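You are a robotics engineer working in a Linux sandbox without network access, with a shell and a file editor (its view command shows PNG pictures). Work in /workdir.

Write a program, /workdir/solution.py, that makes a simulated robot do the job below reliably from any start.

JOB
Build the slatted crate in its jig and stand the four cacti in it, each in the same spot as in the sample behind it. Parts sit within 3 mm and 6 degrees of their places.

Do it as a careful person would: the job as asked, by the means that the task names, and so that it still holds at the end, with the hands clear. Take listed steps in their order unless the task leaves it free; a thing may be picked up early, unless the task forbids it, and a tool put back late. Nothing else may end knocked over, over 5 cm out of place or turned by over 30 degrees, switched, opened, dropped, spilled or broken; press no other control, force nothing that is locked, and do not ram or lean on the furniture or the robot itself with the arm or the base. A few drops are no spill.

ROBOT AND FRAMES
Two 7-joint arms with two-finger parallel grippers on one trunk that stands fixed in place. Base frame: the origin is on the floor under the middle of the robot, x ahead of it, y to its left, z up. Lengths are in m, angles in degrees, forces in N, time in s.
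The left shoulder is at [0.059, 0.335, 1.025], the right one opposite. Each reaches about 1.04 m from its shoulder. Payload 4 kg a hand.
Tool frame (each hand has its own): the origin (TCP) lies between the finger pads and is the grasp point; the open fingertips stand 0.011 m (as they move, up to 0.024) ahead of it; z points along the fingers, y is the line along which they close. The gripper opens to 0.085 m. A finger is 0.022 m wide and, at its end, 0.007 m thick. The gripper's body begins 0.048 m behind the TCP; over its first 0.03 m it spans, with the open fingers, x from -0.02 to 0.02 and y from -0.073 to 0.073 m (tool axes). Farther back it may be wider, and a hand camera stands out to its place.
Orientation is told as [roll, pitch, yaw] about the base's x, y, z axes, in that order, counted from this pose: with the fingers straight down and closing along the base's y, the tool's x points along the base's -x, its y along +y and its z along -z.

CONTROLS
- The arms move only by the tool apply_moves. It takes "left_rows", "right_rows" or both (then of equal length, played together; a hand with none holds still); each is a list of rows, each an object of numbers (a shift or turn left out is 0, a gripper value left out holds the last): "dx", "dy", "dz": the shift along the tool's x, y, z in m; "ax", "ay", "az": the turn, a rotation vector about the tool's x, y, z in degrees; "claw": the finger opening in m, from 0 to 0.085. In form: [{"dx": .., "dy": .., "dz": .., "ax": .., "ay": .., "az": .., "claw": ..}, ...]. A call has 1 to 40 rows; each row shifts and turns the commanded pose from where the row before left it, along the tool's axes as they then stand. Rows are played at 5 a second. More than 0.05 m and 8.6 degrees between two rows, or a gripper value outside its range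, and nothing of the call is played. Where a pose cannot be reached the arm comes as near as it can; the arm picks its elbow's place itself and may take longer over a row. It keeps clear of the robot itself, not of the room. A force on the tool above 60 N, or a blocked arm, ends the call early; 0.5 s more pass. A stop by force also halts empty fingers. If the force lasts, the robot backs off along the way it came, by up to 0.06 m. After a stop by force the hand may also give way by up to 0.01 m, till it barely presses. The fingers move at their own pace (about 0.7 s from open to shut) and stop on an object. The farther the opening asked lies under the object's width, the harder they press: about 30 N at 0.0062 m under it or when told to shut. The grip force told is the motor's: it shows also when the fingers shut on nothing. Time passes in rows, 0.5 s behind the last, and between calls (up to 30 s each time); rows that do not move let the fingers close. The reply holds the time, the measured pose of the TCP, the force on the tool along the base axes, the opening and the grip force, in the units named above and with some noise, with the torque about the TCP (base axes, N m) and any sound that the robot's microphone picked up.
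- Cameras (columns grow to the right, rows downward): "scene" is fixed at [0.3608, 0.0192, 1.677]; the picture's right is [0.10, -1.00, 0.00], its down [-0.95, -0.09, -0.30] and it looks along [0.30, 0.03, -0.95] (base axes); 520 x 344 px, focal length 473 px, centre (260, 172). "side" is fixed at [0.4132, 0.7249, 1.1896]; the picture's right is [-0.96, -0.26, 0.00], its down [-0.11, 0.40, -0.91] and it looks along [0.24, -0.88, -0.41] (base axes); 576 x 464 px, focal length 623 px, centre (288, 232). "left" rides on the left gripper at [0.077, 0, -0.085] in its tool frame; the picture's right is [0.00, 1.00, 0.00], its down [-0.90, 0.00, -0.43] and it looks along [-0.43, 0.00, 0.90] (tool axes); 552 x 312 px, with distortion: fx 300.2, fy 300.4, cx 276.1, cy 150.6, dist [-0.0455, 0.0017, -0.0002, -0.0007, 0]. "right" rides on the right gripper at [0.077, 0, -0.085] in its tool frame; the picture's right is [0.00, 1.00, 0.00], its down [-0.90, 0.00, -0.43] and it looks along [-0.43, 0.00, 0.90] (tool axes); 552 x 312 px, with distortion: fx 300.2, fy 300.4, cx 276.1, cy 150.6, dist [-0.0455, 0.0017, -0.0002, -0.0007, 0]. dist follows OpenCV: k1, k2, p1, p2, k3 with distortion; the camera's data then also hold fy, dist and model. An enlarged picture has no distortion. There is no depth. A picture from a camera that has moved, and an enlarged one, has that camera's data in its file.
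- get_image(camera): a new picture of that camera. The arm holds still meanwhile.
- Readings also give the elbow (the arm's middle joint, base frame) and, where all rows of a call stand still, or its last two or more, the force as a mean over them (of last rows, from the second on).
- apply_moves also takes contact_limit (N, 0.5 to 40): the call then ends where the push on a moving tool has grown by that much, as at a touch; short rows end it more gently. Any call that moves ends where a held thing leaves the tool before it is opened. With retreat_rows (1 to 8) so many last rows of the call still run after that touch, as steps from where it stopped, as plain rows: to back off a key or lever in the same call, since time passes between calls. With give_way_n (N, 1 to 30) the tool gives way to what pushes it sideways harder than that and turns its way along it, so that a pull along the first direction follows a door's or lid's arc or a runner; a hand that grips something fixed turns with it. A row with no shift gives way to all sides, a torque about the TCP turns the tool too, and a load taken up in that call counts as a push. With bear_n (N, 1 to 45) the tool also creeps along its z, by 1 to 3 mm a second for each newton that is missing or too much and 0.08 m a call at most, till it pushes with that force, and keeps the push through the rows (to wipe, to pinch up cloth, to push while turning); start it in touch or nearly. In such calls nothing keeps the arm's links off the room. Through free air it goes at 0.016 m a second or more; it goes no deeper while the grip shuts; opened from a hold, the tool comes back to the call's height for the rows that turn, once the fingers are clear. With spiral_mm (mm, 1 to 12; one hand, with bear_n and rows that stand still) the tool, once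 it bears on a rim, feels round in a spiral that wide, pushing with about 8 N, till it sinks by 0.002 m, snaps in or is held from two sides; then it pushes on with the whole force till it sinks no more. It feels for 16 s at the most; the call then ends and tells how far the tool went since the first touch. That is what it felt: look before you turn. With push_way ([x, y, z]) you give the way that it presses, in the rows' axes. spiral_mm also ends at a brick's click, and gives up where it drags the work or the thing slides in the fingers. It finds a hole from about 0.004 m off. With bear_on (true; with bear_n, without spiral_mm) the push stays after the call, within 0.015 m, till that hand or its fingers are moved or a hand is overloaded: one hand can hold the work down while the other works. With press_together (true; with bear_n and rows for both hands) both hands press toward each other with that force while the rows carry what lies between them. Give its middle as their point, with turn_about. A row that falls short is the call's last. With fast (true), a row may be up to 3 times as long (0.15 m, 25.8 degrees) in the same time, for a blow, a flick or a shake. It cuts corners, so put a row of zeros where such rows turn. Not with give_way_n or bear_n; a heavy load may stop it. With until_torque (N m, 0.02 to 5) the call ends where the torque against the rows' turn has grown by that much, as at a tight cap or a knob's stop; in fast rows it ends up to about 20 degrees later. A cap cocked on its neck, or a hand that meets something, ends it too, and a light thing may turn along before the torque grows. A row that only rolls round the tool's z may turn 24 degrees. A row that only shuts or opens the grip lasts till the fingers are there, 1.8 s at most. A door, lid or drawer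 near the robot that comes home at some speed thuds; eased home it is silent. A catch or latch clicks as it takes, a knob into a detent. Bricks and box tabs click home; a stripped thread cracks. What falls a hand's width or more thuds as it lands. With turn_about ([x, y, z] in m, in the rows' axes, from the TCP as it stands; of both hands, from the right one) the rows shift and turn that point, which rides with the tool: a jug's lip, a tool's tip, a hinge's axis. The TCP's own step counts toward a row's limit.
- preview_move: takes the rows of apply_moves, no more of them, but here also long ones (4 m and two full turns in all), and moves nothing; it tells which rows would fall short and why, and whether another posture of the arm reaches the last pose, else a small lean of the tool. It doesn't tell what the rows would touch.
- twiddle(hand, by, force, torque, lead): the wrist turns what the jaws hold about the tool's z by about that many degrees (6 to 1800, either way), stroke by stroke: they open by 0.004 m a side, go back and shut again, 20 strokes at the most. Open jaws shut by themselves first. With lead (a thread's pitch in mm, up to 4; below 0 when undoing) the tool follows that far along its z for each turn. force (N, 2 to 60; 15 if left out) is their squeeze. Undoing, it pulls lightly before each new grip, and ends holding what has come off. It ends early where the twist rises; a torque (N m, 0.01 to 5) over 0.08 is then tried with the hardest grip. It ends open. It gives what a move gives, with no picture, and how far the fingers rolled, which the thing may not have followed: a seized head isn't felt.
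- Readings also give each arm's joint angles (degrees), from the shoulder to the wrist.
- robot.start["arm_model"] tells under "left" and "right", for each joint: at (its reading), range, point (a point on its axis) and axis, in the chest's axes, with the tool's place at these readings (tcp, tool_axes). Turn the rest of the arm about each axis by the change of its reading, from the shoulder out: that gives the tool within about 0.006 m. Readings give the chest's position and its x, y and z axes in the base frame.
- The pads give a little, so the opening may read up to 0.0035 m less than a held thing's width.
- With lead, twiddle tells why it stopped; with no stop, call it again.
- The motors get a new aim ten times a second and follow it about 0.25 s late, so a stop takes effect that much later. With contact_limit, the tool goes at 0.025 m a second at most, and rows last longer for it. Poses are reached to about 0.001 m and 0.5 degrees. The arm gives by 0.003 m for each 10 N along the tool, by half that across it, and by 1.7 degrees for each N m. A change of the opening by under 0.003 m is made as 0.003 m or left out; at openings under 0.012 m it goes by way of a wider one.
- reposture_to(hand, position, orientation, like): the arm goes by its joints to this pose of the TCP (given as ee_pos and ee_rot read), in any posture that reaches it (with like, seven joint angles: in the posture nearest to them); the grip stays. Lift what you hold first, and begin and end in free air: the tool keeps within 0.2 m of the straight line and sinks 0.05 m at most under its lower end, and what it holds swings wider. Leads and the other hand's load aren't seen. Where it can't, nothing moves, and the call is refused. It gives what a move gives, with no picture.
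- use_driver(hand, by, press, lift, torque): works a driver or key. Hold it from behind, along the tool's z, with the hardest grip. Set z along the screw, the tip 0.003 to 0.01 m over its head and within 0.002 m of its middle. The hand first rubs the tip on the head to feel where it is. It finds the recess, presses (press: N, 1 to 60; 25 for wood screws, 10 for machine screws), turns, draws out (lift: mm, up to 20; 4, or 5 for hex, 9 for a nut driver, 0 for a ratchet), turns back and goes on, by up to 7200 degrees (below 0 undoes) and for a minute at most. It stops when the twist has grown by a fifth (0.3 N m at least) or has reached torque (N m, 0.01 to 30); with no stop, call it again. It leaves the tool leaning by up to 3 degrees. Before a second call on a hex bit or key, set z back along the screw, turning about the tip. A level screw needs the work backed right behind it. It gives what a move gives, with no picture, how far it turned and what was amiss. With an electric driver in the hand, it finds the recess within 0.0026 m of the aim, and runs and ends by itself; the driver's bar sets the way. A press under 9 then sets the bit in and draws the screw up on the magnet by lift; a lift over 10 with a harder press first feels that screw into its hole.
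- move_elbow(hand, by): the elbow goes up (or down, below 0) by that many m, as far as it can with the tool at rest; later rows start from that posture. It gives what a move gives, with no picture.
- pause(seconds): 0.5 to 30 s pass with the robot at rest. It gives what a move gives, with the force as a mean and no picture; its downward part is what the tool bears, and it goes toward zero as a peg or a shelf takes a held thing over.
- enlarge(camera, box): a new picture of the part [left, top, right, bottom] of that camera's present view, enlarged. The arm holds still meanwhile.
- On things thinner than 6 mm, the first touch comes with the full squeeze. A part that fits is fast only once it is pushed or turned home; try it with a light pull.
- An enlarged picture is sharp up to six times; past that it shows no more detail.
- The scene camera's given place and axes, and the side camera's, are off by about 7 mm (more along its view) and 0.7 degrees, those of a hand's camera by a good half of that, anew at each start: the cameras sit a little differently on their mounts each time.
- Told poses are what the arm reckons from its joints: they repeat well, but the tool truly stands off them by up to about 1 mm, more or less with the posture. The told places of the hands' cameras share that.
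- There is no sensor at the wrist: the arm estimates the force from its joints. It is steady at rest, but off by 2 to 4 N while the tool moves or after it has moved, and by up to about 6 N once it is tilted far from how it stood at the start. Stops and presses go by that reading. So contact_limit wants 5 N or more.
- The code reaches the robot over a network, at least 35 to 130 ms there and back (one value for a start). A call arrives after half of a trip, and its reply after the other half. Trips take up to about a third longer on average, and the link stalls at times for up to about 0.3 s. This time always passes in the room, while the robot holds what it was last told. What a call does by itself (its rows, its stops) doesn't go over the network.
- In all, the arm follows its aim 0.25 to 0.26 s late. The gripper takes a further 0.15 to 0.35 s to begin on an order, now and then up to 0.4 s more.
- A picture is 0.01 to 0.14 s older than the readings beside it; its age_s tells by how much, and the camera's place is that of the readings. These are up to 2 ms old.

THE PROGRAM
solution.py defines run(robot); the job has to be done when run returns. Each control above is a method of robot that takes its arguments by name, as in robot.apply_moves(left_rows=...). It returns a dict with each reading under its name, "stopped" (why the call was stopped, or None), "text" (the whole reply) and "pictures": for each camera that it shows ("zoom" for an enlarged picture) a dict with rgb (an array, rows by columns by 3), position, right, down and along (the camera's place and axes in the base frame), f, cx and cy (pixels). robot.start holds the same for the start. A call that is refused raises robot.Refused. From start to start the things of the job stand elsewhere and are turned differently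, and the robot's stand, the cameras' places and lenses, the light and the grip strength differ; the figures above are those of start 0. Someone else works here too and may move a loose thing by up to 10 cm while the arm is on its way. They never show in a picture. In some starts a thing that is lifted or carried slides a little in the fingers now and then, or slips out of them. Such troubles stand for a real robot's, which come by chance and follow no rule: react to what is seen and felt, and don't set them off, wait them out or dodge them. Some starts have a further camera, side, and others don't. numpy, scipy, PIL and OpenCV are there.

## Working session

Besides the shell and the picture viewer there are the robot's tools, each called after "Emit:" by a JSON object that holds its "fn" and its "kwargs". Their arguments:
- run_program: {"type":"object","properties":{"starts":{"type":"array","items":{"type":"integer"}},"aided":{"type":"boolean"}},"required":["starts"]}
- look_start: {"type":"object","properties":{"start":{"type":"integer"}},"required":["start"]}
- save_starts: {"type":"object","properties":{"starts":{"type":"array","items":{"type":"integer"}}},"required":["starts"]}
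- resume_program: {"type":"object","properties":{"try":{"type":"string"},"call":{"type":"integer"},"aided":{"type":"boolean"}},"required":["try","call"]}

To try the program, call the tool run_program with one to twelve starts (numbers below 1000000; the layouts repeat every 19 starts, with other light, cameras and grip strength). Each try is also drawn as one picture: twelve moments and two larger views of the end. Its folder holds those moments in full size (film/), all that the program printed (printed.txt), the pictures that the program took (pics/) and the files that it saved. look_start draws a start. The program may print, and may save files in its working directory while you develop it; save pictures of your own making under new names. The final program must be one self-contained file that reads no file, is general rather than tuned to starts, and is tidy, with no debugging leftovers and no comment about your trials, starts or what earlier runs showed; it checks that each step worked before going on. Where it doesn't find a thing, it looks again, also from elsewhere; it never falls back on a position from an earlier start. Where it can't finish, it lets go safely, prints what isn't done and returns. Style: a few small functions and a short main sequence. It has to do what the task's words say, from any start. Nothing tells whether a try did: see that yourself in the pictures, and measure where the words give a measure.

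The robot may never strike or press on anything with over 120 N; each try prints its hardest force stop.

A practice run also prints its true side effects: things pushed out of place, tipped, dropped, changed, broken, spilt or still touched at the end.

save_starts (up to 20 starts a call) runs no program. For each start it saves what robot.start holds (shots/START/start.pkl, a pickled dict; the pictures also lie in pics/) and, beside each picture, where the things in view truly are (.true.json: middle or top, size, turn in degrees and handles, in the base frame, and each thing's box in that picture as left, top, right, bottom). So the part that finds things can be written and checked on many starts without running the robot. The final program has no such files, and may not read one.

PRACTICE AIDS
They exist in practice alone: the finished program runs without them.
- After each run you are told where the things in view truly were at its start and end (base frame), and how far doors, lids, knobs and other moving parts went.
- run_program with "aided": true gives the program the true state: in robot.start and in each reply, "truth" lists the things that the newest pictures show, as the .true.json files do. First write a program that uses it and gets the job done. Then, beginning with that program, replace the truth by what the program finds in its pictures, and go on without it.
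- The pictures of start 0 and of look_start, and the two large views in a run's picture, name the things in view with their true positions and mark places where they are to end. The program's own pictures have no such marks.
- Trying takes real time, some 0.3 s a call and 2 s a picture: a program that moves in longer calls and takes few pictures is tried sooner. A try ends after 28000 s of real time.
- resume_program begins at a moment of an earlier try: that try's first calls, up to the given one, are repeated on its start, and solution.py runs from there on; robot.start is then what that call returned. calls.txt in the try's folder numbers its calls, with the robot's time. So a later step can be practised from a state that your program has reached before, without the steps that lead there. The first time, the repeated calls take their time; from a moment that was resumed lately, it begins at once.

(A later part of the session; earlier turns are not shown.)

```bash
cd /workdir && cat runs/012_start16/log.txt | cut -c1-260 | head -150
```

```text
    1   #1 apply l  [ 476.2  262.  1036.7] F [-0.5, 0.0, -1.0] w 85.2 g 0.1  left joints allow a turn about the tool's z of: [60.0, -350.0] 
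    3   #2 apply l  [ 547.1  108.9 1099.2] F [-1.1, 1.2, 0.0] w 6.0 g 0.0  left joints allow a turn about the tool's z of: [40.0, -340.0] 
    4   #3 apply l  [ 547.   109.4 1100.5] F [0.7, 1.7, -0.7] w 6.0 g 0.2  left joints allow a turn about the tool's z of: [40.0, -340.0] 
    5   #4 apply r  [ 534.8  -97.6 1000.6] F [1.1, -3.4, 1.0] w 85.2 g 0.1  right joints allow a turn about the tool's z of: [360.0, -60.0] 
    7   #5 apply r  [ 546.9 -209.9 1098.9] F [0.2, -0.9, 2.6] w 5.2 g 0.0  right joints allow a turn about the tool's z of: [360.0, -20.0] 
    8   #6 apply r  [ 547.7 -209.5 1098.1] F [0.5, -0.7, 0.3] w 5.2 g 0.1  right joints allow a turn about the tool's z of: [360.0, -30.0] 
    8 find_fixture [672.  60. 730.   0.   0.   0.] 0.7845972832179431
    9   #9 apply r  [ 547.6 -209.5 1098.4] F [0.5, -0.6, 0.4] w 5.2 g 0.1  right joints allow a turn about the tool's z of: [360.0, -30.0] 
   11   #10 apply r  [ 450.2 -360.7 1044.1] F [0.2, -1.6, 2.2] w 5.2 g 0.0  right joints allow a turn about the tool's z of: [350.0, -20.0] 
   14   #11 apply l  [588.8  59.6 912.5] F [0.1, -0.3, -0.3] w 6.0 g 0.0  left joints allow a turn about the tool's z of: [60.0, -360.0] 
   18   #13 apply l  [671.9  52.3 902.6] F [0.2, -0.6, -0.2] w 6.0 g 0.1  left joints allow a turn about the tool's z of: [130.0, -260.0] 
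   24   #15 apply l  [671.7  99.  908.9] F [-0.9, 2.2, -0.4] w 6.0 g 0.1  left joints allow a turn about the tool's z of: [300.0, -70.0] 
   28   #17 apply l  [639.7  60.6 890. ] F [0.0, 1.9, -0.8] w 6.0 g 0.1  left joints allow a turn about the tool's z of: [250.0, -190.0] 
   28 calibrate [678.1  60.5 747.8  -0.   -0.   -0.2]
   29   #19 apply l  [639.7  60.7 906.8] F [-0.4, 0.0, -1.3] w 6.0 g 0.1  left joints allow a turn about the tool's z of: [250.0, -190.0] 
   35   #20 apply l  [ 450.   360.9 1043.8] F [-0.6, 0.7, -0.6] w 6.0 g 0.1  left joints allow a turn about the tool's z of: [70.0, -340.0] 
   39   #21 apply r  [588.3  60.7 912.6] F [0.7, -0.6, 0.4] w 5.2 g 0.1  right joints allow a turn about the tool's z of: [340.0, -60.0] 
   43   #23 apply r  [671.9  68.  902.2] F [-0.2, -1.4, 0.8] w 5.2 g 0.0  right joints allow a turn about the tool's z of: [240.0, -120.0] 
   49   #25 apply r  [669.4  19.9 906.5] F [0.9, -1.6, 1.5] w 5.2 g 0.2  right joints allow a turn about the tool's z of: [60.0, -300.0] 
   54   #27 apply r  [639.7  59.5 889.5] F [1.3, -1.4, 1.5] w 5.2 g 0.1  right joints allow a turn about the tool's z of: [170.0, -250.0] 
   54 calibrate [678.   59.2 747.9   0.   -0.   -0.2]
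   55   #29 apply r  [640.3  59.8 906.8] F [-0.5, 0.2, 0.1] w 5.2 g 0.1  right joints allow a turn about the tool's z of: [170.0, -250.0] 
   61   #30 apply r  [ 451.2 -361.7 1042.7] F [2.5, -2.7, 0.1] w 5.2 g 0.1  right joints allow a turn about the tool's z of: [340.0, -70.0] 
   62   #31 apply l  [ 450.4  360.5 1043.8] F [1.3, 0.2, -1.2] w 6.0 g 0.1  left joints allow a turn about the tool's z of: [70.0, -340.0] 
   64   #32 apply l  [ 547.   169.1 1100. ] F [-0.4, 0.3, -0.2] w 6.0 g 0.1  left joints allow a turn about the tool's z of: [50.0, -340.0] 
   65   #33 apply l  [ 546.9  168.6 1100.4] F [-1.3, 2.4, 0.3] w 6.0 g 0.1  left joints allow a turn about the tool's z of: [50.0, -340.0] 
   66   #34 apply r  [ 451.6 -361.  1043. ] F [1.4, -2.8, 1.6] w 5.2 g 0.0  right joints allow a turn about the tool's z of: [340.0, -70.0] 
   68   #35 apply r  [ 546.7 -149.8 1098.2] F [-0.2, -1.4, 1.4] w 5.2 g 0.1  right joints allow a turn about the tool's z of: [340.0, -50.0] 
   70   #36 apply r  [ 546.7 -149.8 1099.6] F [1.6, -3.0, 2.0] w 5.2 g 0.1  right joints allow a turn about the tool's z of: [340.0, -50.0] 
   70 find_fixture [688. 244. 730.   0.   0.   0.] 0.717211329101613
   71   #39 apply l  [ 547.1  170.9 1100.3] F [1.5, -0.4, 0.1] w 6.0 g 0.0  left joints allow a turn about the tool's z of: [50.0, -340.0] 
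   72   #40 apply r  [ 548.  -150.3 1098.3] F [-0.1, 0.0, 0.2] w 5.2 g 0.0  right joints allow a turn about the tool's z of: [340.0, -50.0] 
   72 find_fixture [ 750. -138.  730.    0.    0.    0.] 0.637409278150234
   73   #43 apply l  [ 547.2  170.9 1100.2] F [1.4, -0.3, 0.1] w 6.0 g 0.0  left joints allow a turn about the tool's z of: [50.0, -340.0] 
   74   #44 apply l  [ 582.7  169.6 1099.4] F [0.2, -1.2, 0.4] w 6.0 g 0.0  left joints allow a turn about the tool's z of: [40.0, -340.0] 
   75   #45 apply l  [ 583.2  168.9 1100.6] F [-0.3, -0.2, -0.9] w 6.0 g 0.1  left joints allow a turn about the tool's z of: [40.0, -340.0] 
   76   #46 apply r  [ 548.  -150.2 1098.5] F [0.0, 0.0, 0.4] w 5.2 g 0.0  right joints allow a turn about the tool's z of: [340.0, -50.0] 
   77   #47 apply r  [ 582.8 -150.4 1099.4] F [1.8, -1.7, 2.2] w 5.2 g 0.1  right joints allow a turn about the tool's z of: [340.0, -40.0] 
   78   #48 apply r  [ 583.5 -149.8 1098.4] F [0.6, -0.4, 2.7] w 5.2 g 0.0  right joints allow a turn about the tool's z of: [340.0, -40.0] 
   78   L0 survey [49, 50] marks d [ 0.3  2.4 -0.  -0.  -0.  -0.1] 0.93  
   79   #51 apply l  [ 583.1  168.9 1100.5] F [-1.0, -0.6, -0.6] w 6.0 g 0.0  left joints allow a turn about the tool's z of: [40.0, -340.0] 
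   80   #52 apply l  [ 630.7  169.5 1085.7] F [-0.6, 1.1, 1.0] w 6.0 g 0.0  left joints allow a turn about the tool's z of: [40.0, -340.0] 
   81   #53 apply l  [ 631.8  169.2 1085.6] F [0.0, 0.9, 0.4] w 6.0 g 0.1  left joints allow a turn about the tool's z of: [40.0, -340.0] 
   82   #54 apply r  [ 583.4 -149.8 1098.4] F [0.5, 0.4, 2.0] w 5.2 g 0.1  right joints allow a turn about the tool's z of: [340.0, -40.0] 
   84   #55 apply r  [ 631.6 -150.4 1084.6] F [0.0, -1.0, 3.2] w 5.2 g 0.0  right joints allow a turn about the tool's z of: [340.0, -40.0] 
   84   #56 apply r  [ 632.2 -149.9 1084.9] F [0.4, -3.7, -0.5] w 5.2 g 0.1  right joints allow a turn about the tool's z of: [340.0, -40.0] 
   84 read_sample [832.1 107.9 761.    0.    0.    6. ] ('saguaro', 'column', 'barrel', 'cluster') 0.7557974134255139
   86   #59 apply l  [ 624.3  170.  1088.4] F [-0.9, -1.0, 0.2] w 6.0 g 0.0  left joints allow a turn about the tool's z of: [40.0, -340.0] 
   87   #60 apply r  [ 624.7 -149.4 1088. ] F [1.9, -0.5, 0.8] w 5.2 g 0.1  right joints allow a turn about the tool's z of: [340.0, -40.0] 
   88   #63 apply l  [ 624.4  170.1 1088.5] F [-1.0, -1.0, 0.1] w 6.0 g 0.0  left joints allow a turn about the tool's z of: [40.0, -340.0] 
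   90   #64 apply l  [ 538.2  168.2 1098.8] F [2.1, 0.1, -1.5] w 6.0 g 0.0  left joints allow a turn about the tool's z of: [50.0, -340.0] 
   91   #65 apply l  [ 538.8  170.1 1098.7] F [2.5, 1.5, 0.3] w 6.0 g 0.0  left joints allow a turn about the tool's z of: [50.0, -340.0] 
   92   #66 apply r  [ 624.7 -149.6 1087.9] F [0.9, 0.2, 1.2] w 5.2 g 0.0  right joints allow a turn about the tool's z of: [340.0, -40.0] 
   93   #67 apply r  [ 538.4 -150.3 1098.1] F [2.3, -2.0, 1.5] w 5.2 g 0.0  right joints allow a turn about the tool's z of: [340.0, -50.0] 
   94   #68 apply r  [ 538.7 -150.4 1097.9] F [2.1, -1.2, 1.9] w 5.2 g 0.0  right joints allow a turn about the tool's z of: [340.0, -50.0] 
   96   #71 apply l  [ 538.7  170.1 1098.8] F [2.5, 1.5, 0.3] w 6.0 g 0.1  left joints allow a turn about the tool's z of: [50.0, -340.0] 
   97   #72 apply l  [ 509.6  168.7 1092.2] F [1.4, -0.5, -0.3] w 6.0 g 0.0  left joints allow a turn about the tool's z of: [50.0, -340.0] 
   98   #73 apply l  [ 510.4  169.5 1091.8] F [0.3, 1.0, -0.5] w 6.0 g 0.0  left joints allow a turn about the tool's z of: [50.0, -340.0] 
   99   #74 apply r  [ 539.7 -150.1 1097. ] F [1.0, 0.8, 2.2] w 5.2 g 0.0  right joints allow a turn about the tool's z of: [340.0, -50.0] 
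  100   #75 apply r  [ 509.1 -150.1 1091.5] F [1.2, -2.0, 2.7] w 5.2 g 0.0  right joints allow a turn about the tool's z of: [340.0, -50.0] 
  101   #76 apply r  [ 510.1 -150.  1091.5] F [0.3, -1.4, 1.5] w 5.2 g 0.0  right joints allow a turn about the tool's z of: [340.0, -50.0] 
  101   fit [77, 78] [573. 105.] barrel  [577.6 109.7   0. ] 0.48
  104   #79 apply l  [ 514.7  169.3 1094.3] F [0.3, -0.4, 0.8] w 6.0 g 0.0  left joints allow a turn about the tool's z of: [50.0, -340.0] 
  105   #80 apply r  [ 514.9 -150.5 1091.9] F [0.6, -2.3, 0.6] w 5.2 g 0.1  right joints allow a turn about the tool's z of: [340.0, -50.0] 
  105   fit [81, 82] [ 585. -213.] cluster [ 580.9 -215.    -8. ] 0.34
  105   fit [81, 82] [ 585. -213.] column  [ 583.7 -213.     2.6] 0.33
  105   fit [81, 82] [ 585. -213.] saguaro [ 581.7 -210.8  173.8] 0.80
  108   #83 apply l  [ 519.2  169.9 1094.3] F [-1.7, 0.8, -1.2] w 6.0 g 0.1  left joints allow a turn about the tool's z of: [50.0, -340.0] 
  108   #84 apply r  [ 519.2 -149.6 1094. ] F [0.9, -2.1, 1.9] w 5.2 g 0.1  right joints allow a turn about the tool's z of: [340.0, -50.0] 
  108   fit [85, 86] [594.  -9.] cluster [597.9  -6.4  -8.1] 0.70
  111   #87 apply l  [ 531.7  168.7 1097.7] F [-0.7, 0.4, -1.3] w 6.0 g 0.1  left joints allow a turn about the tool's z of: [50.0, -340.0] 
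  112   #88 apply r  [ 532.1 -150.  1096.3] F [0.3, -0.4, 0.6] w 5.2 g 0.1  right joints allow a turn about the tool's z of: [340.0, -50.0] 
  112   fit [89, 90] [ 624. -120.] column  [ 624.3 -124.4   11.1] 0.61
  115   #91 apply l  [ 531.7  168.7 1097.7] F [-1.0, 0.1, -0.6] w 6.0 g 0.0  left joints allow a turn about the tool's z of: [50.0, -340.0] 
  117   #92 apply l  [ 638.7  169.1 1081.8] F [1.3, 0.2, -0.6] w 6.0 g 0.0  left joints allow a turn about the tool's z of: [40.0, -340.0] 
  118   #93 apply l  [ 639.5  169.7 1081.4] F [-0.3, -0.7, 0.7] w 6.0 g 0.1  left joints allow a turn about the tool's z of: [40.0, -340.0] 
  119   #94 apply r  [ 532.  -150.  1096.4] F [0.8, -1.4, 0.6] w 5.2 g 0.1  right joints allow a turn about the tool's z of: [340.0, -50.0] 
  120   #95 apply r  [ 639.8 -149.7 1081.1] F [1.3, -1.2, 1.3] w 5.2 g 0.1  right joints allow a turn about the tool's z of: [340.0, -40.0] 
  122   #96 apply r  [ 639.4 -150.1 1080.7] F [0.2, -0.6, 1.2] w 5.2 g 0.0  right joints allow a turn about the tool's z of: [340.0, -40.0] 
  124   #99 apply l  [ 642.3  169.  1079.2] F [-0.2, 0.7, 0.8] w 6.0 g 0.2  left joints allow a turn about the tool's z of: [50.0, -340.0] 
  125   #100 apply r  [ 642.8 -149.9 1078.3] F [0.4, -1.8, 2.4] w 5.2 g 0.0  right joints allow a turn about the tool's z of: [340.0, -40.0] 
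  125   fit [101, 102] [909. 123.] cluster [899.9 124.5 108.5] 0.37
  128   #103 apply l  [ 644.4  169.3 1079.2] F [-0.8, 0.4, 2.8] w 6.0 g 0.0  left joints allow a turn about the tool's z of: [50.0, -340.0] 
  129   #104 apply r  [ 645.2 -150.4 1078. ] F [-0.1, -2.2, 1.4] w 5.2 g 0.0  right joints allow a turn about the tool's z of: [340.0, -50.0] 
  129 plan side 1.1 right [  -0.     0.  -270.1] [  0.   -0.  -90.2] 3 [628.1  60.  806.8] 0.0s
  131   #107 apply l  [ 644.4  169.3 1079.4] F [-0.8, 0.4, 2.9] w 6.0 g 0.1  left joints allow a turn about the tool's z of: [50.0, -340.0] 
  134   #108 apply l  [ 449.6  359.5 1043. ] F [3.5, 0.0, -0.3] w 6.0 g 0.1  left joints allow a turn about the tool's z of: [70.0, -340.0] 
  135   #109 apply r  [ 645.1 -150.4 1078. ] F [1.4, -2.0, 2.3] w 5.2 g 0.1  right joints allow a turn about the tool's z of: [340.0, -50.0] 
  144   #110 apply r  [ 733.1 -135.3  909.4] F [0.0, -1.7, 2.6] w 14.4 g 0.1  right joints allow a turn about the tool's z of: [70.0, -280.0] 
  145   #111 apply r  [ 733.1 -136.8  844.7] F [0.9, -1.9, 1.1] w 14.4 g 0.0  right joints allow a turn about the tool's z of: [70.0, -290.0] 
  145   L1 look_ov [112] side d [-0.  -0.5  0.   0.  -0.1 -0. ] 0.99 [ 732.4 -135.5  803.     0.    -0.1  -90.2] true [ 726. -135.  769.] top 803 yaw -90.0 tilt 0
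  146   #113 apply r  [ 732.5 -134.4  845.1] F [-0.1, -1.2, 2.4] w 14.4 g 0.1  right joints allow a turn about the tool's z of: [70.0, -290.0] 
  149   #114 apply r 8 [ 732.3 -135.8  805.1] F [2.2, -1.2, 2.9] w 14.4 g 0.1  right joints allow a turn about the tool's z of: [70.0, -290.0] 
  151   #115 apply r  [ 732.5 -136.1  805.3] F [2.5, -1.1, 3.2] w 2.8 g 35.7  right joints allow a turn about the tool's z of: [70.0, -290.0] 
  153   #116 apply r  [ 732.5 -136.   815.5] F [0.7, -2.2, 1.1] w 2.8 g 34.8  right joints allow a turn about the tool's z of: [70.0, -290.0] 
  155   #117 apply r  [ 732.4 -135.   845.1] F [-0.6, -0.7, 1.5] w 2.8 g 35.4  right joints allow a turn about the tool's z of: [70.0, -290.0] 
  155 plan side 0.9 right [  -0.4   -0.2 -270.7] [  0.   -0.  -90.2] 3 [628.1  60.  806.8] 0.0s
  157   #118 apply r  [ 732.3 -135.3  933.2] F [1.2, -2.1, 1.6] w 2.8 g 35.5  right joints allow a turn about the tool's z of: [70.0, -280.0] 
  162   #119 apply r  [626.8  60.3 934.6] F [1.1, -2.2, 0.4] w 2.8 g 35.3  right joints allow a turn about the tool's z of: [230.0, -130.0] 
  165   #120 apply r  [628.5  60.4 821. ] F [0.5, -0.5, 1.5] w 2.8 g 36.1  right joints allow a turn about the tool's z of: [240.0, -130.0] 
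  166   #121 apply l  [ 449.8  359.5 1042.9] F [2.1, -0.8, -2.1] w 6.0 g 0.0  left joints allow a turn about the tool's z of: [70.0, -340.0] 
  169   #122 apply l  [479.2  59.6 959.1] F [0.6, 2.8, 0.2] w 6.0 g 0.0  left joints allow a turn about the tool's z of: [90.0, -360.0] 
  170   #123 apply l  [480.9  59.4 959.3] F [-0.7, 1.0, 0.5] w 6.0 g 0.1  left joints allow a turn about the tool's z of: [90.0, -360.0] 
  170   L2 measure [124] marks d [ 0.3 -0.9 -0.  -0.  -0.   0. ] 0.80  
  170   L3 measure [125] marks d [ 2.   0.1  0.2 -0.  -0.   0. ] 0.36  
  170   L4 measure [124, 125] side d [ 0.   0.2 -4.6  0.2 -0.1 -0.5] 0.87 [628.8  59.8 814.2  -0.6   0.1  89.8] true [635.  61. 782.] top 816 yaw 90.0 tilt 1
  171   #126 apply r  [627.7  60.1 825.4] F [-0.1, -2.4, 3.0] w 2.8 g 36.1  right joints allow a turn about the tool's z of: [240.0, -130.0] 
  171   L5 measure [127] marks d [ 0.4 -0.9  0.1 -0.  -0.   0. ] 0.80  
  171   L6 measure [128] marks d [ 1.3 -0.  -0.   0.   0.   0. ] 0.21  
  171   L7 measure [127, 128] side d [ 0.2  0.2  0.8  0.1  0.1 -0. ] 0.86 [628.1  59.3 819.4   0.   -0.1  89.8] true [634.  60. 786.] top 820 yaw 90.0 tilt 0
  172   #129 apply r  [627.8  59.9 825.3] F [-0.5, -1.9, 2.5] w 2.8 g 35.7  right joints allow a turn about the tool's z of: [240.0, -130.0] 
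  174   #130 apply r 8 [628.9  60.4 820.6] F [0.1, -0.7, 3.5] w 2.8 g 35.5 stopped in row 4 (right hand): the force on the tool changed by as much as was asked; the commanded pose now lies on the row's line, as far along as the tool got right joints allow a tu
  174   L8 measure [131] marks d [ 0.5 -1.1  0.1 -0.  -0.   0.1] 0.79  
  174   L9 measure [132] marks d [ 1.2  0.  -0.1  0.   0.  -0.1] 0.31  
  174   L10 measure [131, 132] side d [ 0.2 -0.   0.4  0.2 -0.4 -0.1] 0.89 [629.2  59.4 815.   -0.1   0.3  89.7] true [635.  60. 782.] top 816 yaw 90.0 tilt 0
  175   #133 apply r  [628.3  60.5 824.8] F [1.5, -2.7, 0.8] w 2.8 g 35.2  right joints allow a turn about the tool's z of: [240.0, -130.0] 
  175   L11 measure [134] marks d [ 0.3 -1.3 -0.  -0.   0.   0.1] 0.81  
  175   L12 measure [135] marks d [ 0.7 -0.2  0.2 -0.  -0.   0.2] 0.22  
  175   L13 measure [134, 135] side d [ 0.2 -0.  -0.5  0.1  0.5  0.4] 0.88 [628.6  59.2 818.7  -0.5   0.2  90.1] true [635.  60. 786.] top 820 yaw 90.0 tilt 0
  176   #136 apply r  [628.2  59.7 825.3] F [0.5, -1.0, -0.1] w 2.8 g 35.1  right joints allow a turn about the tool's z of: [240.0, -130.0] 
  178   #137 apply r 8 [628.   59.6 815.9] F [0.2, -0.7, 2.7] w 2.8 g 35.9  right joints allow a turn about the tool's z of: [240.0, -130.0] 
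  181   #138 apply r 28 [628.5  60.1 812. ] F [-3.3, -4.8, 19.4] w 3.2 g 35.4  right joints allow a turn about the tool's z of: [230.0, -130.0] 
  181   L14 measure [139] marks d [ 1.  -0.6  0.2 -0.   0.   0.1] 0.79  
  181   L15 measure [140] marks d [ 1.4  0.3  0.3  0.  -0.   0. ] 0.29  
  181   L16 measure [139, 140] side d [-0.6 -0.   0.6  0.1 -0.4 -0.2] 0.84 [628.8  59.5 806.5  -0.6   0.2  89.6] true [635.  60. 773.] top 807 yaw 90.0 tilt 0
  183   #141 apply r  [629.2  60.4 812.1] F [0.4, -1.3, 2.9] w 12.8 g 0.1  right joints allow a turn about the tool's z of: [230.0, -130.0] 
  184   #142 apply r  [627.8  60.5 811.1] F [1.4, -1.2, 0.7] w 12.8 g 0.0  right joints allow a turn about the tool's z of: [230.0, -130.0] 
  185   #143 apply l  [480.9  59.5 959.3] F [1.0, 0.2, 0.4] w 6.0 g 0.1  left joints allow a turn about the tool's z of: [90.0, -360.0] 
  188   #144 apply l  [ 449.1  360.3 1044. ] F [1.6, 0.3, 0.3] w 6.0 g 0.0  left joints allow a turn about the tool's z of: [70.0, -340.0] 
  188 plan side 3.1 right [  0.   30.  -90.1] [  0.   30.  -90.2] 3 [728.1  59.7 806.9] 0.0s
  190   #145 apply r  [628.5  60.2 908.7] F [0.4, -0.6, 2.6] w 12.8 g 0.1  right joints allow a turn about the tool's z of: [230.0, -130.0] 
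  194   #146 apply r  [ 779.1 -143.   905.9] F [3.1, -1.6, 1.5] w 12.8 g 0.1  right joints allow a turn about the tool's z of: [260.0, -100.0] 
  196   #147 apply r  [ 781.5 -142.4  842. ] F [-0.7, -1.4, 1.3] w 12.8 g 0.0  right joints allow a turn about the tool's z of: [260.0, -90.0] 
  196   L17 look_ov [148] side d [0.  0.3 0.1 0.  0.  0. ] 0.99 [ 781.1 -135.8  803.1    0.     0.   -90.1] true [ 774. -135.  769.] top 803 yaw -90.0 tilt 0
  197   #149 apply r  [ 780.5 -142.9  844. ] F [-1.3, -2.2, -0.7] w 12.8 g 0.1  right joints allow a turn about the tool's z of: [260.0, -90.0] 
  200   #150 apply r 8 [ 781.3 -142.7  803.3] F [1.4, -2.7, 1.8] w 12.8 g 0.1  right joints allow a turn about the tool's z of: [260.0, -90.0] 
  201   #151 apply r  [ 781.3 -142.6  803.5] F [1.2, -2.8, 2.1] w 2.8 g 35.7  right joints allow a turn about the tool's z of: [260.0, -90.0] 
  203   #152 apply r  [ 781.2 -143.   813.2] F [0.7, -2.2, -0.2] w 2.8 g 35.8  right joints allow a turn about the tool's z of: [260.0, -90.0] 
  205   #153 apply r  [ 781.2 -142.1  844.2] F [1.7, -1.1, -0.7] w 2.8 g 35.8  right joints allow a turn about the tool's z of: [260.0, -90.0] 
  205 plan side 1.8 right [  0.   30.  -90.1] [  0.   30.  -90.2] 3 [728.1  59.7 806.9] 0.0s
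  207   #154 apply r  [ 779.6 -142.6  931.5] F [1.7, -2.1, 0.6] w 2.8 g 36.4  right joints allow a turn about the tool's z of: [260.0, -100.0] 
  209   #155 apply r  [728.6  53.1 932.5] F [1.0, -1.1, 2.8] w 2.8 g 36.3  right joints allow a turn about the tool's z of: [240.0, -110.0] 
  212   #156 apply r  [728.1  51.7 819. ] F [1.9, -1.4, 0.2] w 2.8 g 36.4  right joints allow a turn about the tool's z of: [250.0, -110.0] 
  213   #157 apply l  [ 449.2  360.  1044. ] F [-0.4, 1.1, -0.5] w 6.0 g 0.0  left joints allow a turn about the tool's z of: [70.0, -340.0] 
  216   #158 apply l  [580.4  58.  958. ] F [-0.1, -0.2, 0.6] w 6.0 g 0.2  left joints allow a turn about the tool's z of: [70.0, -360.0] 
  217   #159 apply l  [579.6  58.5 958.9] F [-0.3, 1.2, 1.1] w 6.0 g 0.1  left joints allow a turn about the tool's z of: [70.0, -360.0] 
  217   L18 measure [160] marks d [ 1.2 -0.4  0.4  0.   0.   0. ] 0.63  
  217   L19 measure [161] marks d [ 0.4  0.6 -0.5  0.  -0.  -0.1] 0.68  
  217   L20 measure [160, 161] side d [ 0.3  0.5  0.9 -0.1 -0.6 -0.4] 0.93 [728.4  58.4 819.5  -0.4  -0.8 -90.5] true [721.  59. 784.] top 819 yaw -90.0 tilt 1
  218   #162 apply r  [728.8  52.2 818.8] F [1.5, -2.9, 0.5] w 2.8 g 35.8  right joints allow a turn about the tool's z of: [250.0, -110.0] 
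```

```bash
cd /workdir && cat src/a_base.py
```

```text
"""Build the slatted crate in its jig, then stand the four cacti in it as in the sample.

Lengths are in mm, angles in degrees, and poses are 4x4 matrices in the base frame.
A hand's pose has its origin at the shut fingertips, z toward the wrist, y along the
line on which the fingers close, and the hand camera on its -x side.
"""
import itertools
from collections import namedtuple

import cv2
import numpy as np
from numpy.linalg import inv, norm
from scipy.ndimage import map_coordinates
from scipy.optimize import least_squares, linear_sum_assignment
from scipy.spatial.transform import Rotation


class Stuck(Exception):
    """A step cannot be carried on."""


# ---------------------------------------------------------------- geometry

def frames(values):
    """Poses from rows of x, y, z, roll, pitch, yaw."""
    values = np.asarray(values, float)
    poses = np.tile(np.eye(4), values.shape[:-1] + (1, 1))
    poses[..., :3, :3] = Rotation.from_euler("xyz", values[..., 3:], degrees=True).as_matrix()
    poses[..., :3, 3] = values[..., :3]
    return poses


def frame(x=0, y=0, z=0, roll=0, pitch=0, yaw=0):
    return frames([x, y, z, roll, pitch, yaw])


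def angles(pose):
    return Rotation.from_matrix(pose[:3, :3]).as_euler("xyz", degrees=True)


def carry(pose, points):
    """Points given in a frame (or in each of a stack of frames), in the frame's parent."""
    return np.asarray(points, float) @ np.swapaxes(pose[..., :3, :3], -1, -2) + pose[..., None, :3, 3]


def raised(pose, by):
    return frame(z=by) @ pose


def mismatch(pose, goal):
    """Distance and angle between two poses."""
    turn = Rotation.from_matrix(pose[:3, :3].T @ goal[:3, :3]).magnitude()
    return norm(pose[:3, 3] - goal[:3, 3]), np.degrees(turn)


def edges(corners, z, closed=True, step=2.0):
    """Short pieces along the rim of a level face; the bright face lies to their left."""
    corners = np.c_[np.array(corners, float), np.full(len(corners), z)]
    pieces = []
    for a, b in zip(corners if closed else corners[:-1], np.roll(corners, -1, axis=0)):
        count = max(1, int(norm(b - a) / step))
        middles = a + np.outer((np.arange(count) + 1) / (count + 1), b - a)
        pieces.append(np.stack([middles, middles + 0.1 * (b - a) / norm(b - a)], axis=1))
    return np.concatenate(pieces)


def square(x, y, half_x, half_y):
    return [(x + i * half_x, y + j * half_y) for i, j in ((-1, -1), (1, -1), (1, 1), (-1, 1))]


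def circle(x, y, radius):
    return [(x + radius * np.cos(a), y + radius * np.sin(a)) for a in np.arange(20) * np.pi / 10]


def moved(pose, pieces):
    return carry(pose, pieces.reshape(-1, 3)).reshape(pieces.shape)


def lattice(*axes):
    return np.stack(np.meshgrid(*axes, indexing="ij"), axis=-1).reshape(-1, len(axes)).astype(float)


def block(low, high, step, radius=0.0):
    """Spheres (x, y, z, radius) that fill a box."""
    return lattice(*[np.linspace(a, b, int(np.ceil((b - a) / step)) + 1) for a, b in zip(low, high)], [radius])


def shifted(pose, spheres):
    return np.c_[carry(pose, spheres[:, :3]), spheres[:, 3]]


# ---------------------------------------------------------------- the kit

TABLE, OVER_ALL = 730.0, 865.0
QUARTERS = [(1, 1), (1, -1), (-1, 1), (-1, -1)]

# The crate's frame lies in the middle of its floor, level with the tops of the two battens.
HOLES = [frame(17.5 * i, 23 * j, -9, yaw=-90) for i, j in QUARTERS]
SIDE_SEATS = [frame(-50, 0, 59, yaw=90), frame(50, 0, 59, yaw=-90)]
SLAT_SEATS = [frame(0, y, 9.5 + 19 * level) for level in range(3) for y in (-58, 58)]
SOCKET_EDGES = np.concatenate([edges(square(41.5 * i, 58 * j, 3.7, 3.7)[::-1], 0, step=1.2) for i, j in QUARTERS])
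HOLE_EDGES = np.concatenate([edges(circle(*hole[:2, 3], 11.4)[::-1], -3.1) for hole in HOLES])
FLOOR_EDGES = np.concatenate([SOCKET_EDGES, HOLE_EDGES])

# A side's frame lies over the middle of its top slat, level with the post tops; y points outward.
POST_EDGES = np.concatenate(
    [edges(line, 0, False, 1.0) for x in (-58, 58) for line in (
        [(x - 6, -2), (x - 6, -14.5), (x - 3, -14.5)], [(x + 3, -14.5), (x + 6, -14.5), (x + 6, -2)],
        [(x - 2, -9.9), (x + 2, -9.9)])])
SIDE_EDGES = np.concatenate([POST_EDGES, edges([(-50, -1.5), (50, -1.5)], -4, False, 2.5),
                             edges([(66, -1.5), (66, 1.5), (-66, 1.5), (-66, -1.5)], -4, False, 2.5)])
WALL_EDGES = np.concatenate([moved(seat, SIDE_EDGES) for seat in SIDE_SEATS])

# An end slat's frame lies in its middle, with x along it.
HALF_SLAT = np.concatenate([edges([(-32, -1.5), (32, -1.5)], 8, False, 1.5),
                            edges([(33, -1.3), (38.3, -1.3)], 9.5, False, 1.2),
                            edges([(-38.3, -1.3), (-33, -1.3)], 9.5, False, 1.2),
                            edges([(39.9, -1.2), (39.9, 1.2)], 8, False, 0.3)])
SLAT_EDGES = np.concatenate([HALF_SLAT, moved(frame(yaw=180), HALF_SLAT)])

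# Where the parts stand in their racks, whose frames lie on the table under their middles.
SIDE_SLOTS = [frame(x, 0, 73, yaw=-90) for x in (-17.5, 30.5)]
SLAT_SLOTS = [frame(x, y, 14.5) for y in (-36, 0, 36) for x in (-57, 57)]


# ---------------------------------------------------------------- hands and cameras

TIP, WRIST, UPPER_ARM, FOREARM, REACH = 24.0, 333.5, 421.0, 314.5, 732.0
TOOL_AXES = np.diag([-1.0, 1.0, -1.0])


def hand_boxes(opening):
    """The hand's bulk as boxes (low corner, high corner); the first ten are its fingers and palm."""
    gap = opening / 2
    half = [((-11, gap, 0), (11, gap + 12, 36)), ((-14, gap, 36), (14, gap + 22, 42)),
            ((-14, gap, 42), (14, gap + 36, 57)), ((-19, 0, 57), (19, gap + 48, 72)),
            ((-19, 0, 72), (19, 68, 115))]
    other = [((x0, -y1, z0), (x1, -y0, z1)) for (x0, y0, z0), (x1, y1, z1) in half]
    rest = [((-46, -46, 115), (46, 46, 380)), ((30, -17, 102), (56, 17, 142)),
            ((-101, -20, 102), (-40, 20, 140)), ((-85, -47, 148), (0, 47, 195))]
    return np.array(half + other + rest, float)


def ramp(value, low, high):
    return np.clip((value - low) / (high - low), 0, 1)


class View:
    """One undistorted picture, with its camera's pose, its colour maps and what the hands hide."""

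    def __init__(self, picture, mount, hands):
        self.told = np.eye(4)
        axes = np.column_stack([picture[key] for key in ("right", "down", "along")])
        self.told[:3, :3] = Rotation.from_matrix(axes).as_matrix()
        self.told[:3, 3] = 1000 * np.asarray(picture["position"])
        self.pose = self.told @ mount
        self.f, self.centre = picture["f"], np.array([picture["cx"], picture["cy"]]) - 0.5
        self.rgb = np.asarray(picture["rgb"], np.float32)
        self.white = self.rgb.min(axis=2)
        red, green, blue = np.moveaxis(np.log(cv2.GaussianBlur(self.rgb, (0, 0), 0.8) + 6), 2, 0)
        plant = ramp(green - np.maximum(red, blue), 0.11, 0.23)
        self.colours = {
            "green": plant,
            "red": ramp(red - green, 0.24, 0.40),
            "yellow": ramp(np.minimum(red, green) - blue, 0.30, 0.50) * (1 - plant),
            "pink": ramp(np.minimum(red - 0.1, blue + 0.1) - green, 0.08, 0.20),
            "blue": ramp(blue - red, 0.15, 0.55),
            "grey": (1 - ramp(abs(blue - red), 0.15, 0.32)) * (1 - plant),
            "board": ramp(red - blue, 0.18, 0.36),
            "table": ramp(blue - red, 0.05, 0.20),
            "white": ramp(self.white, 110, 180) * (1 - ramp(blue - red, 0.10, 0.25)),
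        }
        self.free = np.ones(self.white.shape, np.uint8)
        for pose, opening in hands:
            for low, high in hand_boxes(opening)[:10]:
                corners = carry(pose, lattice(*zip(low - 1.5, high + 1.5)))
                if carry(inv(self.pose), corners)[:, 2].min() > 5:
                    cv2.fillConvexPoly(self.free, cv2.convexHull(self.pixels(corners).round().astype(np.int32)), 0)

    def pixels(self, points):
        local = (points - self.pose[:3, 3]) @ self.pose[:3, :3]
        return self.centre + self.f * local[..., :2] / np.maximum(local[..., 2:], 1.0)

    def rays(self, pixels):
        return np.c_[(pixels - self.centre) / self.f, np.ones(len(pixels))] @ self.pose[:3, :3].T

    def scale(self, point):
        """Pixels for each mm at that point."""
        return self.f / max(carry(inv(self.pose), [point])[0, 2], 20.0)

    def sees(self, points):
        return read(self.free, self.pixels(points), order=0) > 0


def read(image, pixels, order=1):
    return map_coordinates(image, [pixels[..., 1], pixels[..., 0]], order=order)


class Hand:
    """One arm with its gripper and its camera."""

    def __init__(self, robot, name):
        self.robot, self.name, self.reading = robot, name, robot.start
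        self.side = 1 if name == "left" else -1
        self.other = None
        self.shoulder = 1000 * (np.array(robot.start["chest position"]) + robot.start["arm_model"][name]["point"][1])
        self.mount = np.eye(4)
        self.lens = View(robot.start["pictures"][name], self.mount, [])
        self.camera = inv(self.pose) @ self.lens.told

    @property
    def pose(self):
        position = 1000 * np.array(self.reading[self.name + "_ee_pos"])
        return frame(*position, *self.reading[self.name + "_ee_rot"]) @ frame(z=-TIP)

    @property
    def opening(self):
        return 1000 * self.reading[self.name + "_gripper_width"]

    def turn_of(self, pose):
        """Roll, pitch and yaw, the yaw counted the way round that this wrist can turn."""
        roll, pitch, yaw = angles(pose)
        return np.array([roll, pitch, self.side * ((self.side * yaw + 25) % 360 - 25)])

    def stretch(self, pose):
        return norm(carry(pose, [(0, 0, WRIST)])[0] - self.shoulder)

    def strain(self, pose):
        """A cost for taking a pose with the elbow up; infinite beyond the joints' ranges."""
        arm = carry(pose, [(0, 0, WRIST)])[0] - self.shoulder
        span, bearing = norm(arm), np.arctan2(arm[1], arm[0])
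        if span > REACH:
            return np.inf
        slope = np.arcsin(arm[2] / span) - np.arccos((span ** 2 + FOREARM ** 2 - UPPER_ARM ** 2) / (2 * span * FOREARM))
        ahead, _, up = -pose[:3, 2] @ frame(pitch=-np.degrees(slope), yaw=np.degrees(bearing))[:3, :3]
        twist = self.side * (self.turn_of(pose)[2] - np.degrees(bearing))
        if up > -0.35 or ahead < -0.33 or not 15 < twist < 335:
            return np.inf
        return max(span - 700, 0) ** 2 / 400

    def reaching(self, pose, pivot):
        """The pose, leant about a point toward the shoulder as far as it takes to reach it."""
        hinge = np.cross(pose[:3, 2], self.shoulder - pivot)
        lean = np.eye(4)
        lean[:3, :3] = Rotation.from_rotvec(hinge / norm(hinge), degrees=True).as_matrix()
        for _ in range(40):
            if self.stretch(pose) > REACH - 4:
                pose = frame(*pivot) @ lean @ frame(*-pivot) @ pose
        return pose

    def play(self, rows, **limits):
        for first in range(0, len(rows), 40):
            self.reading = self.robot.apply_moves(**{self.name + "_rows": rows[first:first + 40]}, **limits)
            if self.reading["stopped"] or "out of reach" in self.reading["text"]:
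                return False
        return True

    def move(self, goal, step=30.0, opening=None, **limits):
        """Go to a pose, with the wrist on a straight course; False if that was cut short."""
        here = self.pose
        turns = np.array([self.turn_of(here), self.turn_of(goal)])
        wrists = np.array([carry(pose, [(0, 0, WRIST)])[0] for pose in (here, goal)])
        length = max(norm(wrists[1] - wrists[0]), mismatch(here, goal)[0])
        count = int(max(length / step, np.abs(turns[1] - turns[0]).sum() / 7.5)) + 1
        rows, last = [], here @ frame(z=TIP)
        for share in np.arange(1, count + 1) / count:
            blend = np.array([1 - share, share])
            pose = frame(*(blend @ wrists), *(blend @ turns)) @ frame(z=-WRIST)
            pose[2, 3] = blend @ [here[2, 3], goal[2, 3]]
            tool = pose @ frame(z=TIP)
            change = inv(last) @ tool
            shift = TOOL_AXES @ change[:3, 3] / 1000
            turn = TOOL_AXES @ Rotation.from_matrix(change[:3, :3]).as_rotvec(degrees=True)
            rows.append(dict(zip(("dx", "dy", "dz", "ax", "ay", "az"), map(float, [*shift, *turn]))))
            last = tool
        if opening is not None:
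            rows[0]["claw"] = opening / 1000
        return self.play(rows + [{"dx": 0.0}], **limits)

    def grip(self, opening):
        self.play([{"claw": opening / 1000}, {"dx": 0.0}])

    def aiming(self, target, distance, yaw, pitch):
        """The pose from which the camera has the target in the middle of its picture."""
        pose = frame(*target, pitch=pitch, yaw=yaw) @ frame(*-carry(self.camera, [(0, 0, distance)])[0])
        return self.reaching(pose, np.array(target))

    def over(self, pose, by):
        return self.reaching(raised(pose, by), pose[:3, 3] + [0, 0, by])

    def aloft(self, pose, height):
        """The pose lifted to a height for travelling, and drawn back from under the window sill."""
        tip = np.array([min(pose[0, 3], 845), pose[1, 3], max(pose[2, 3], height)])
        return self.reaching(frame(*(tip - pose[:3, 3])) @ pose, tip)

    def travel(self, goal, height=OVER_ALL + 20, opening=None):
        """Go up, across and down to a pose."""
        if mismatch(self.pose, goal)[0] < 25 and mismatch(self.pose, goal)[1] < 20:
            return self.move(goal, 8, opening)
        return (self.move(self.aloft(self.pose, height), 15) and self.move(self.aloft(goal, height), 30, opening)
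                and self.move(goal, 15))

    def rest(self):
        """Go aside, with the arm in its usual posture."""
        place = frame(450, 360 * self.side, 1020, yaw=20 * self.side)
        if mismatch(self.pose, place)[0] > 5:
            self.move(self.aloft(self.pose, OVER_ALL + 20), 15)
            self.move(place)
        joints = self.reading[self.name + "_joint angles"]
        if mismatch(self.pose, place)[0] > 5 or abs(joints[4]) > 70 or joints[5] < 30:
            self.reading = self.robot.reposture_to(
                hand=self.name, position=list((place @ frame(z=TIP))[:3, 3] / 1000), orientation=list(angles(place)),
                like=self.robot.start[self.name + "_joint angles"])

    def look(self, points=None, margin=12.0):
        """A picture, enlarged to the given points with that margin round them."""
        size = np.array(self.lens.white.shape[::-1], float)
        middle, span = size / 2, size
        if points is not None:
            self.lens.pose = self.pose @ self.camera @ self.mount
            pixels = np.clip(self.lens.pixels(points), 0, size)
            low, high = pixels.min(axis=0), pixels.max(axis=0)
            extent = high - low + 2 * margin * self.lens.scale(points.mean(axis=0))
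            span = size * np.clip((extent / size).max(), 0.2, 1)
            middle = np.clip((low + high) / 2, span / 2, size - span / 2)
        box = [int(round(v)) for v in (*(middle - span / 2), *(middle + span / 2))]
        picture = self.robot.enlarge(camera=self.name, box=box)["pictures"]["zoom"]
        return View(picture, self.mount, [(hand.pose, hand.opening) for hand in (self, self.other)])
```

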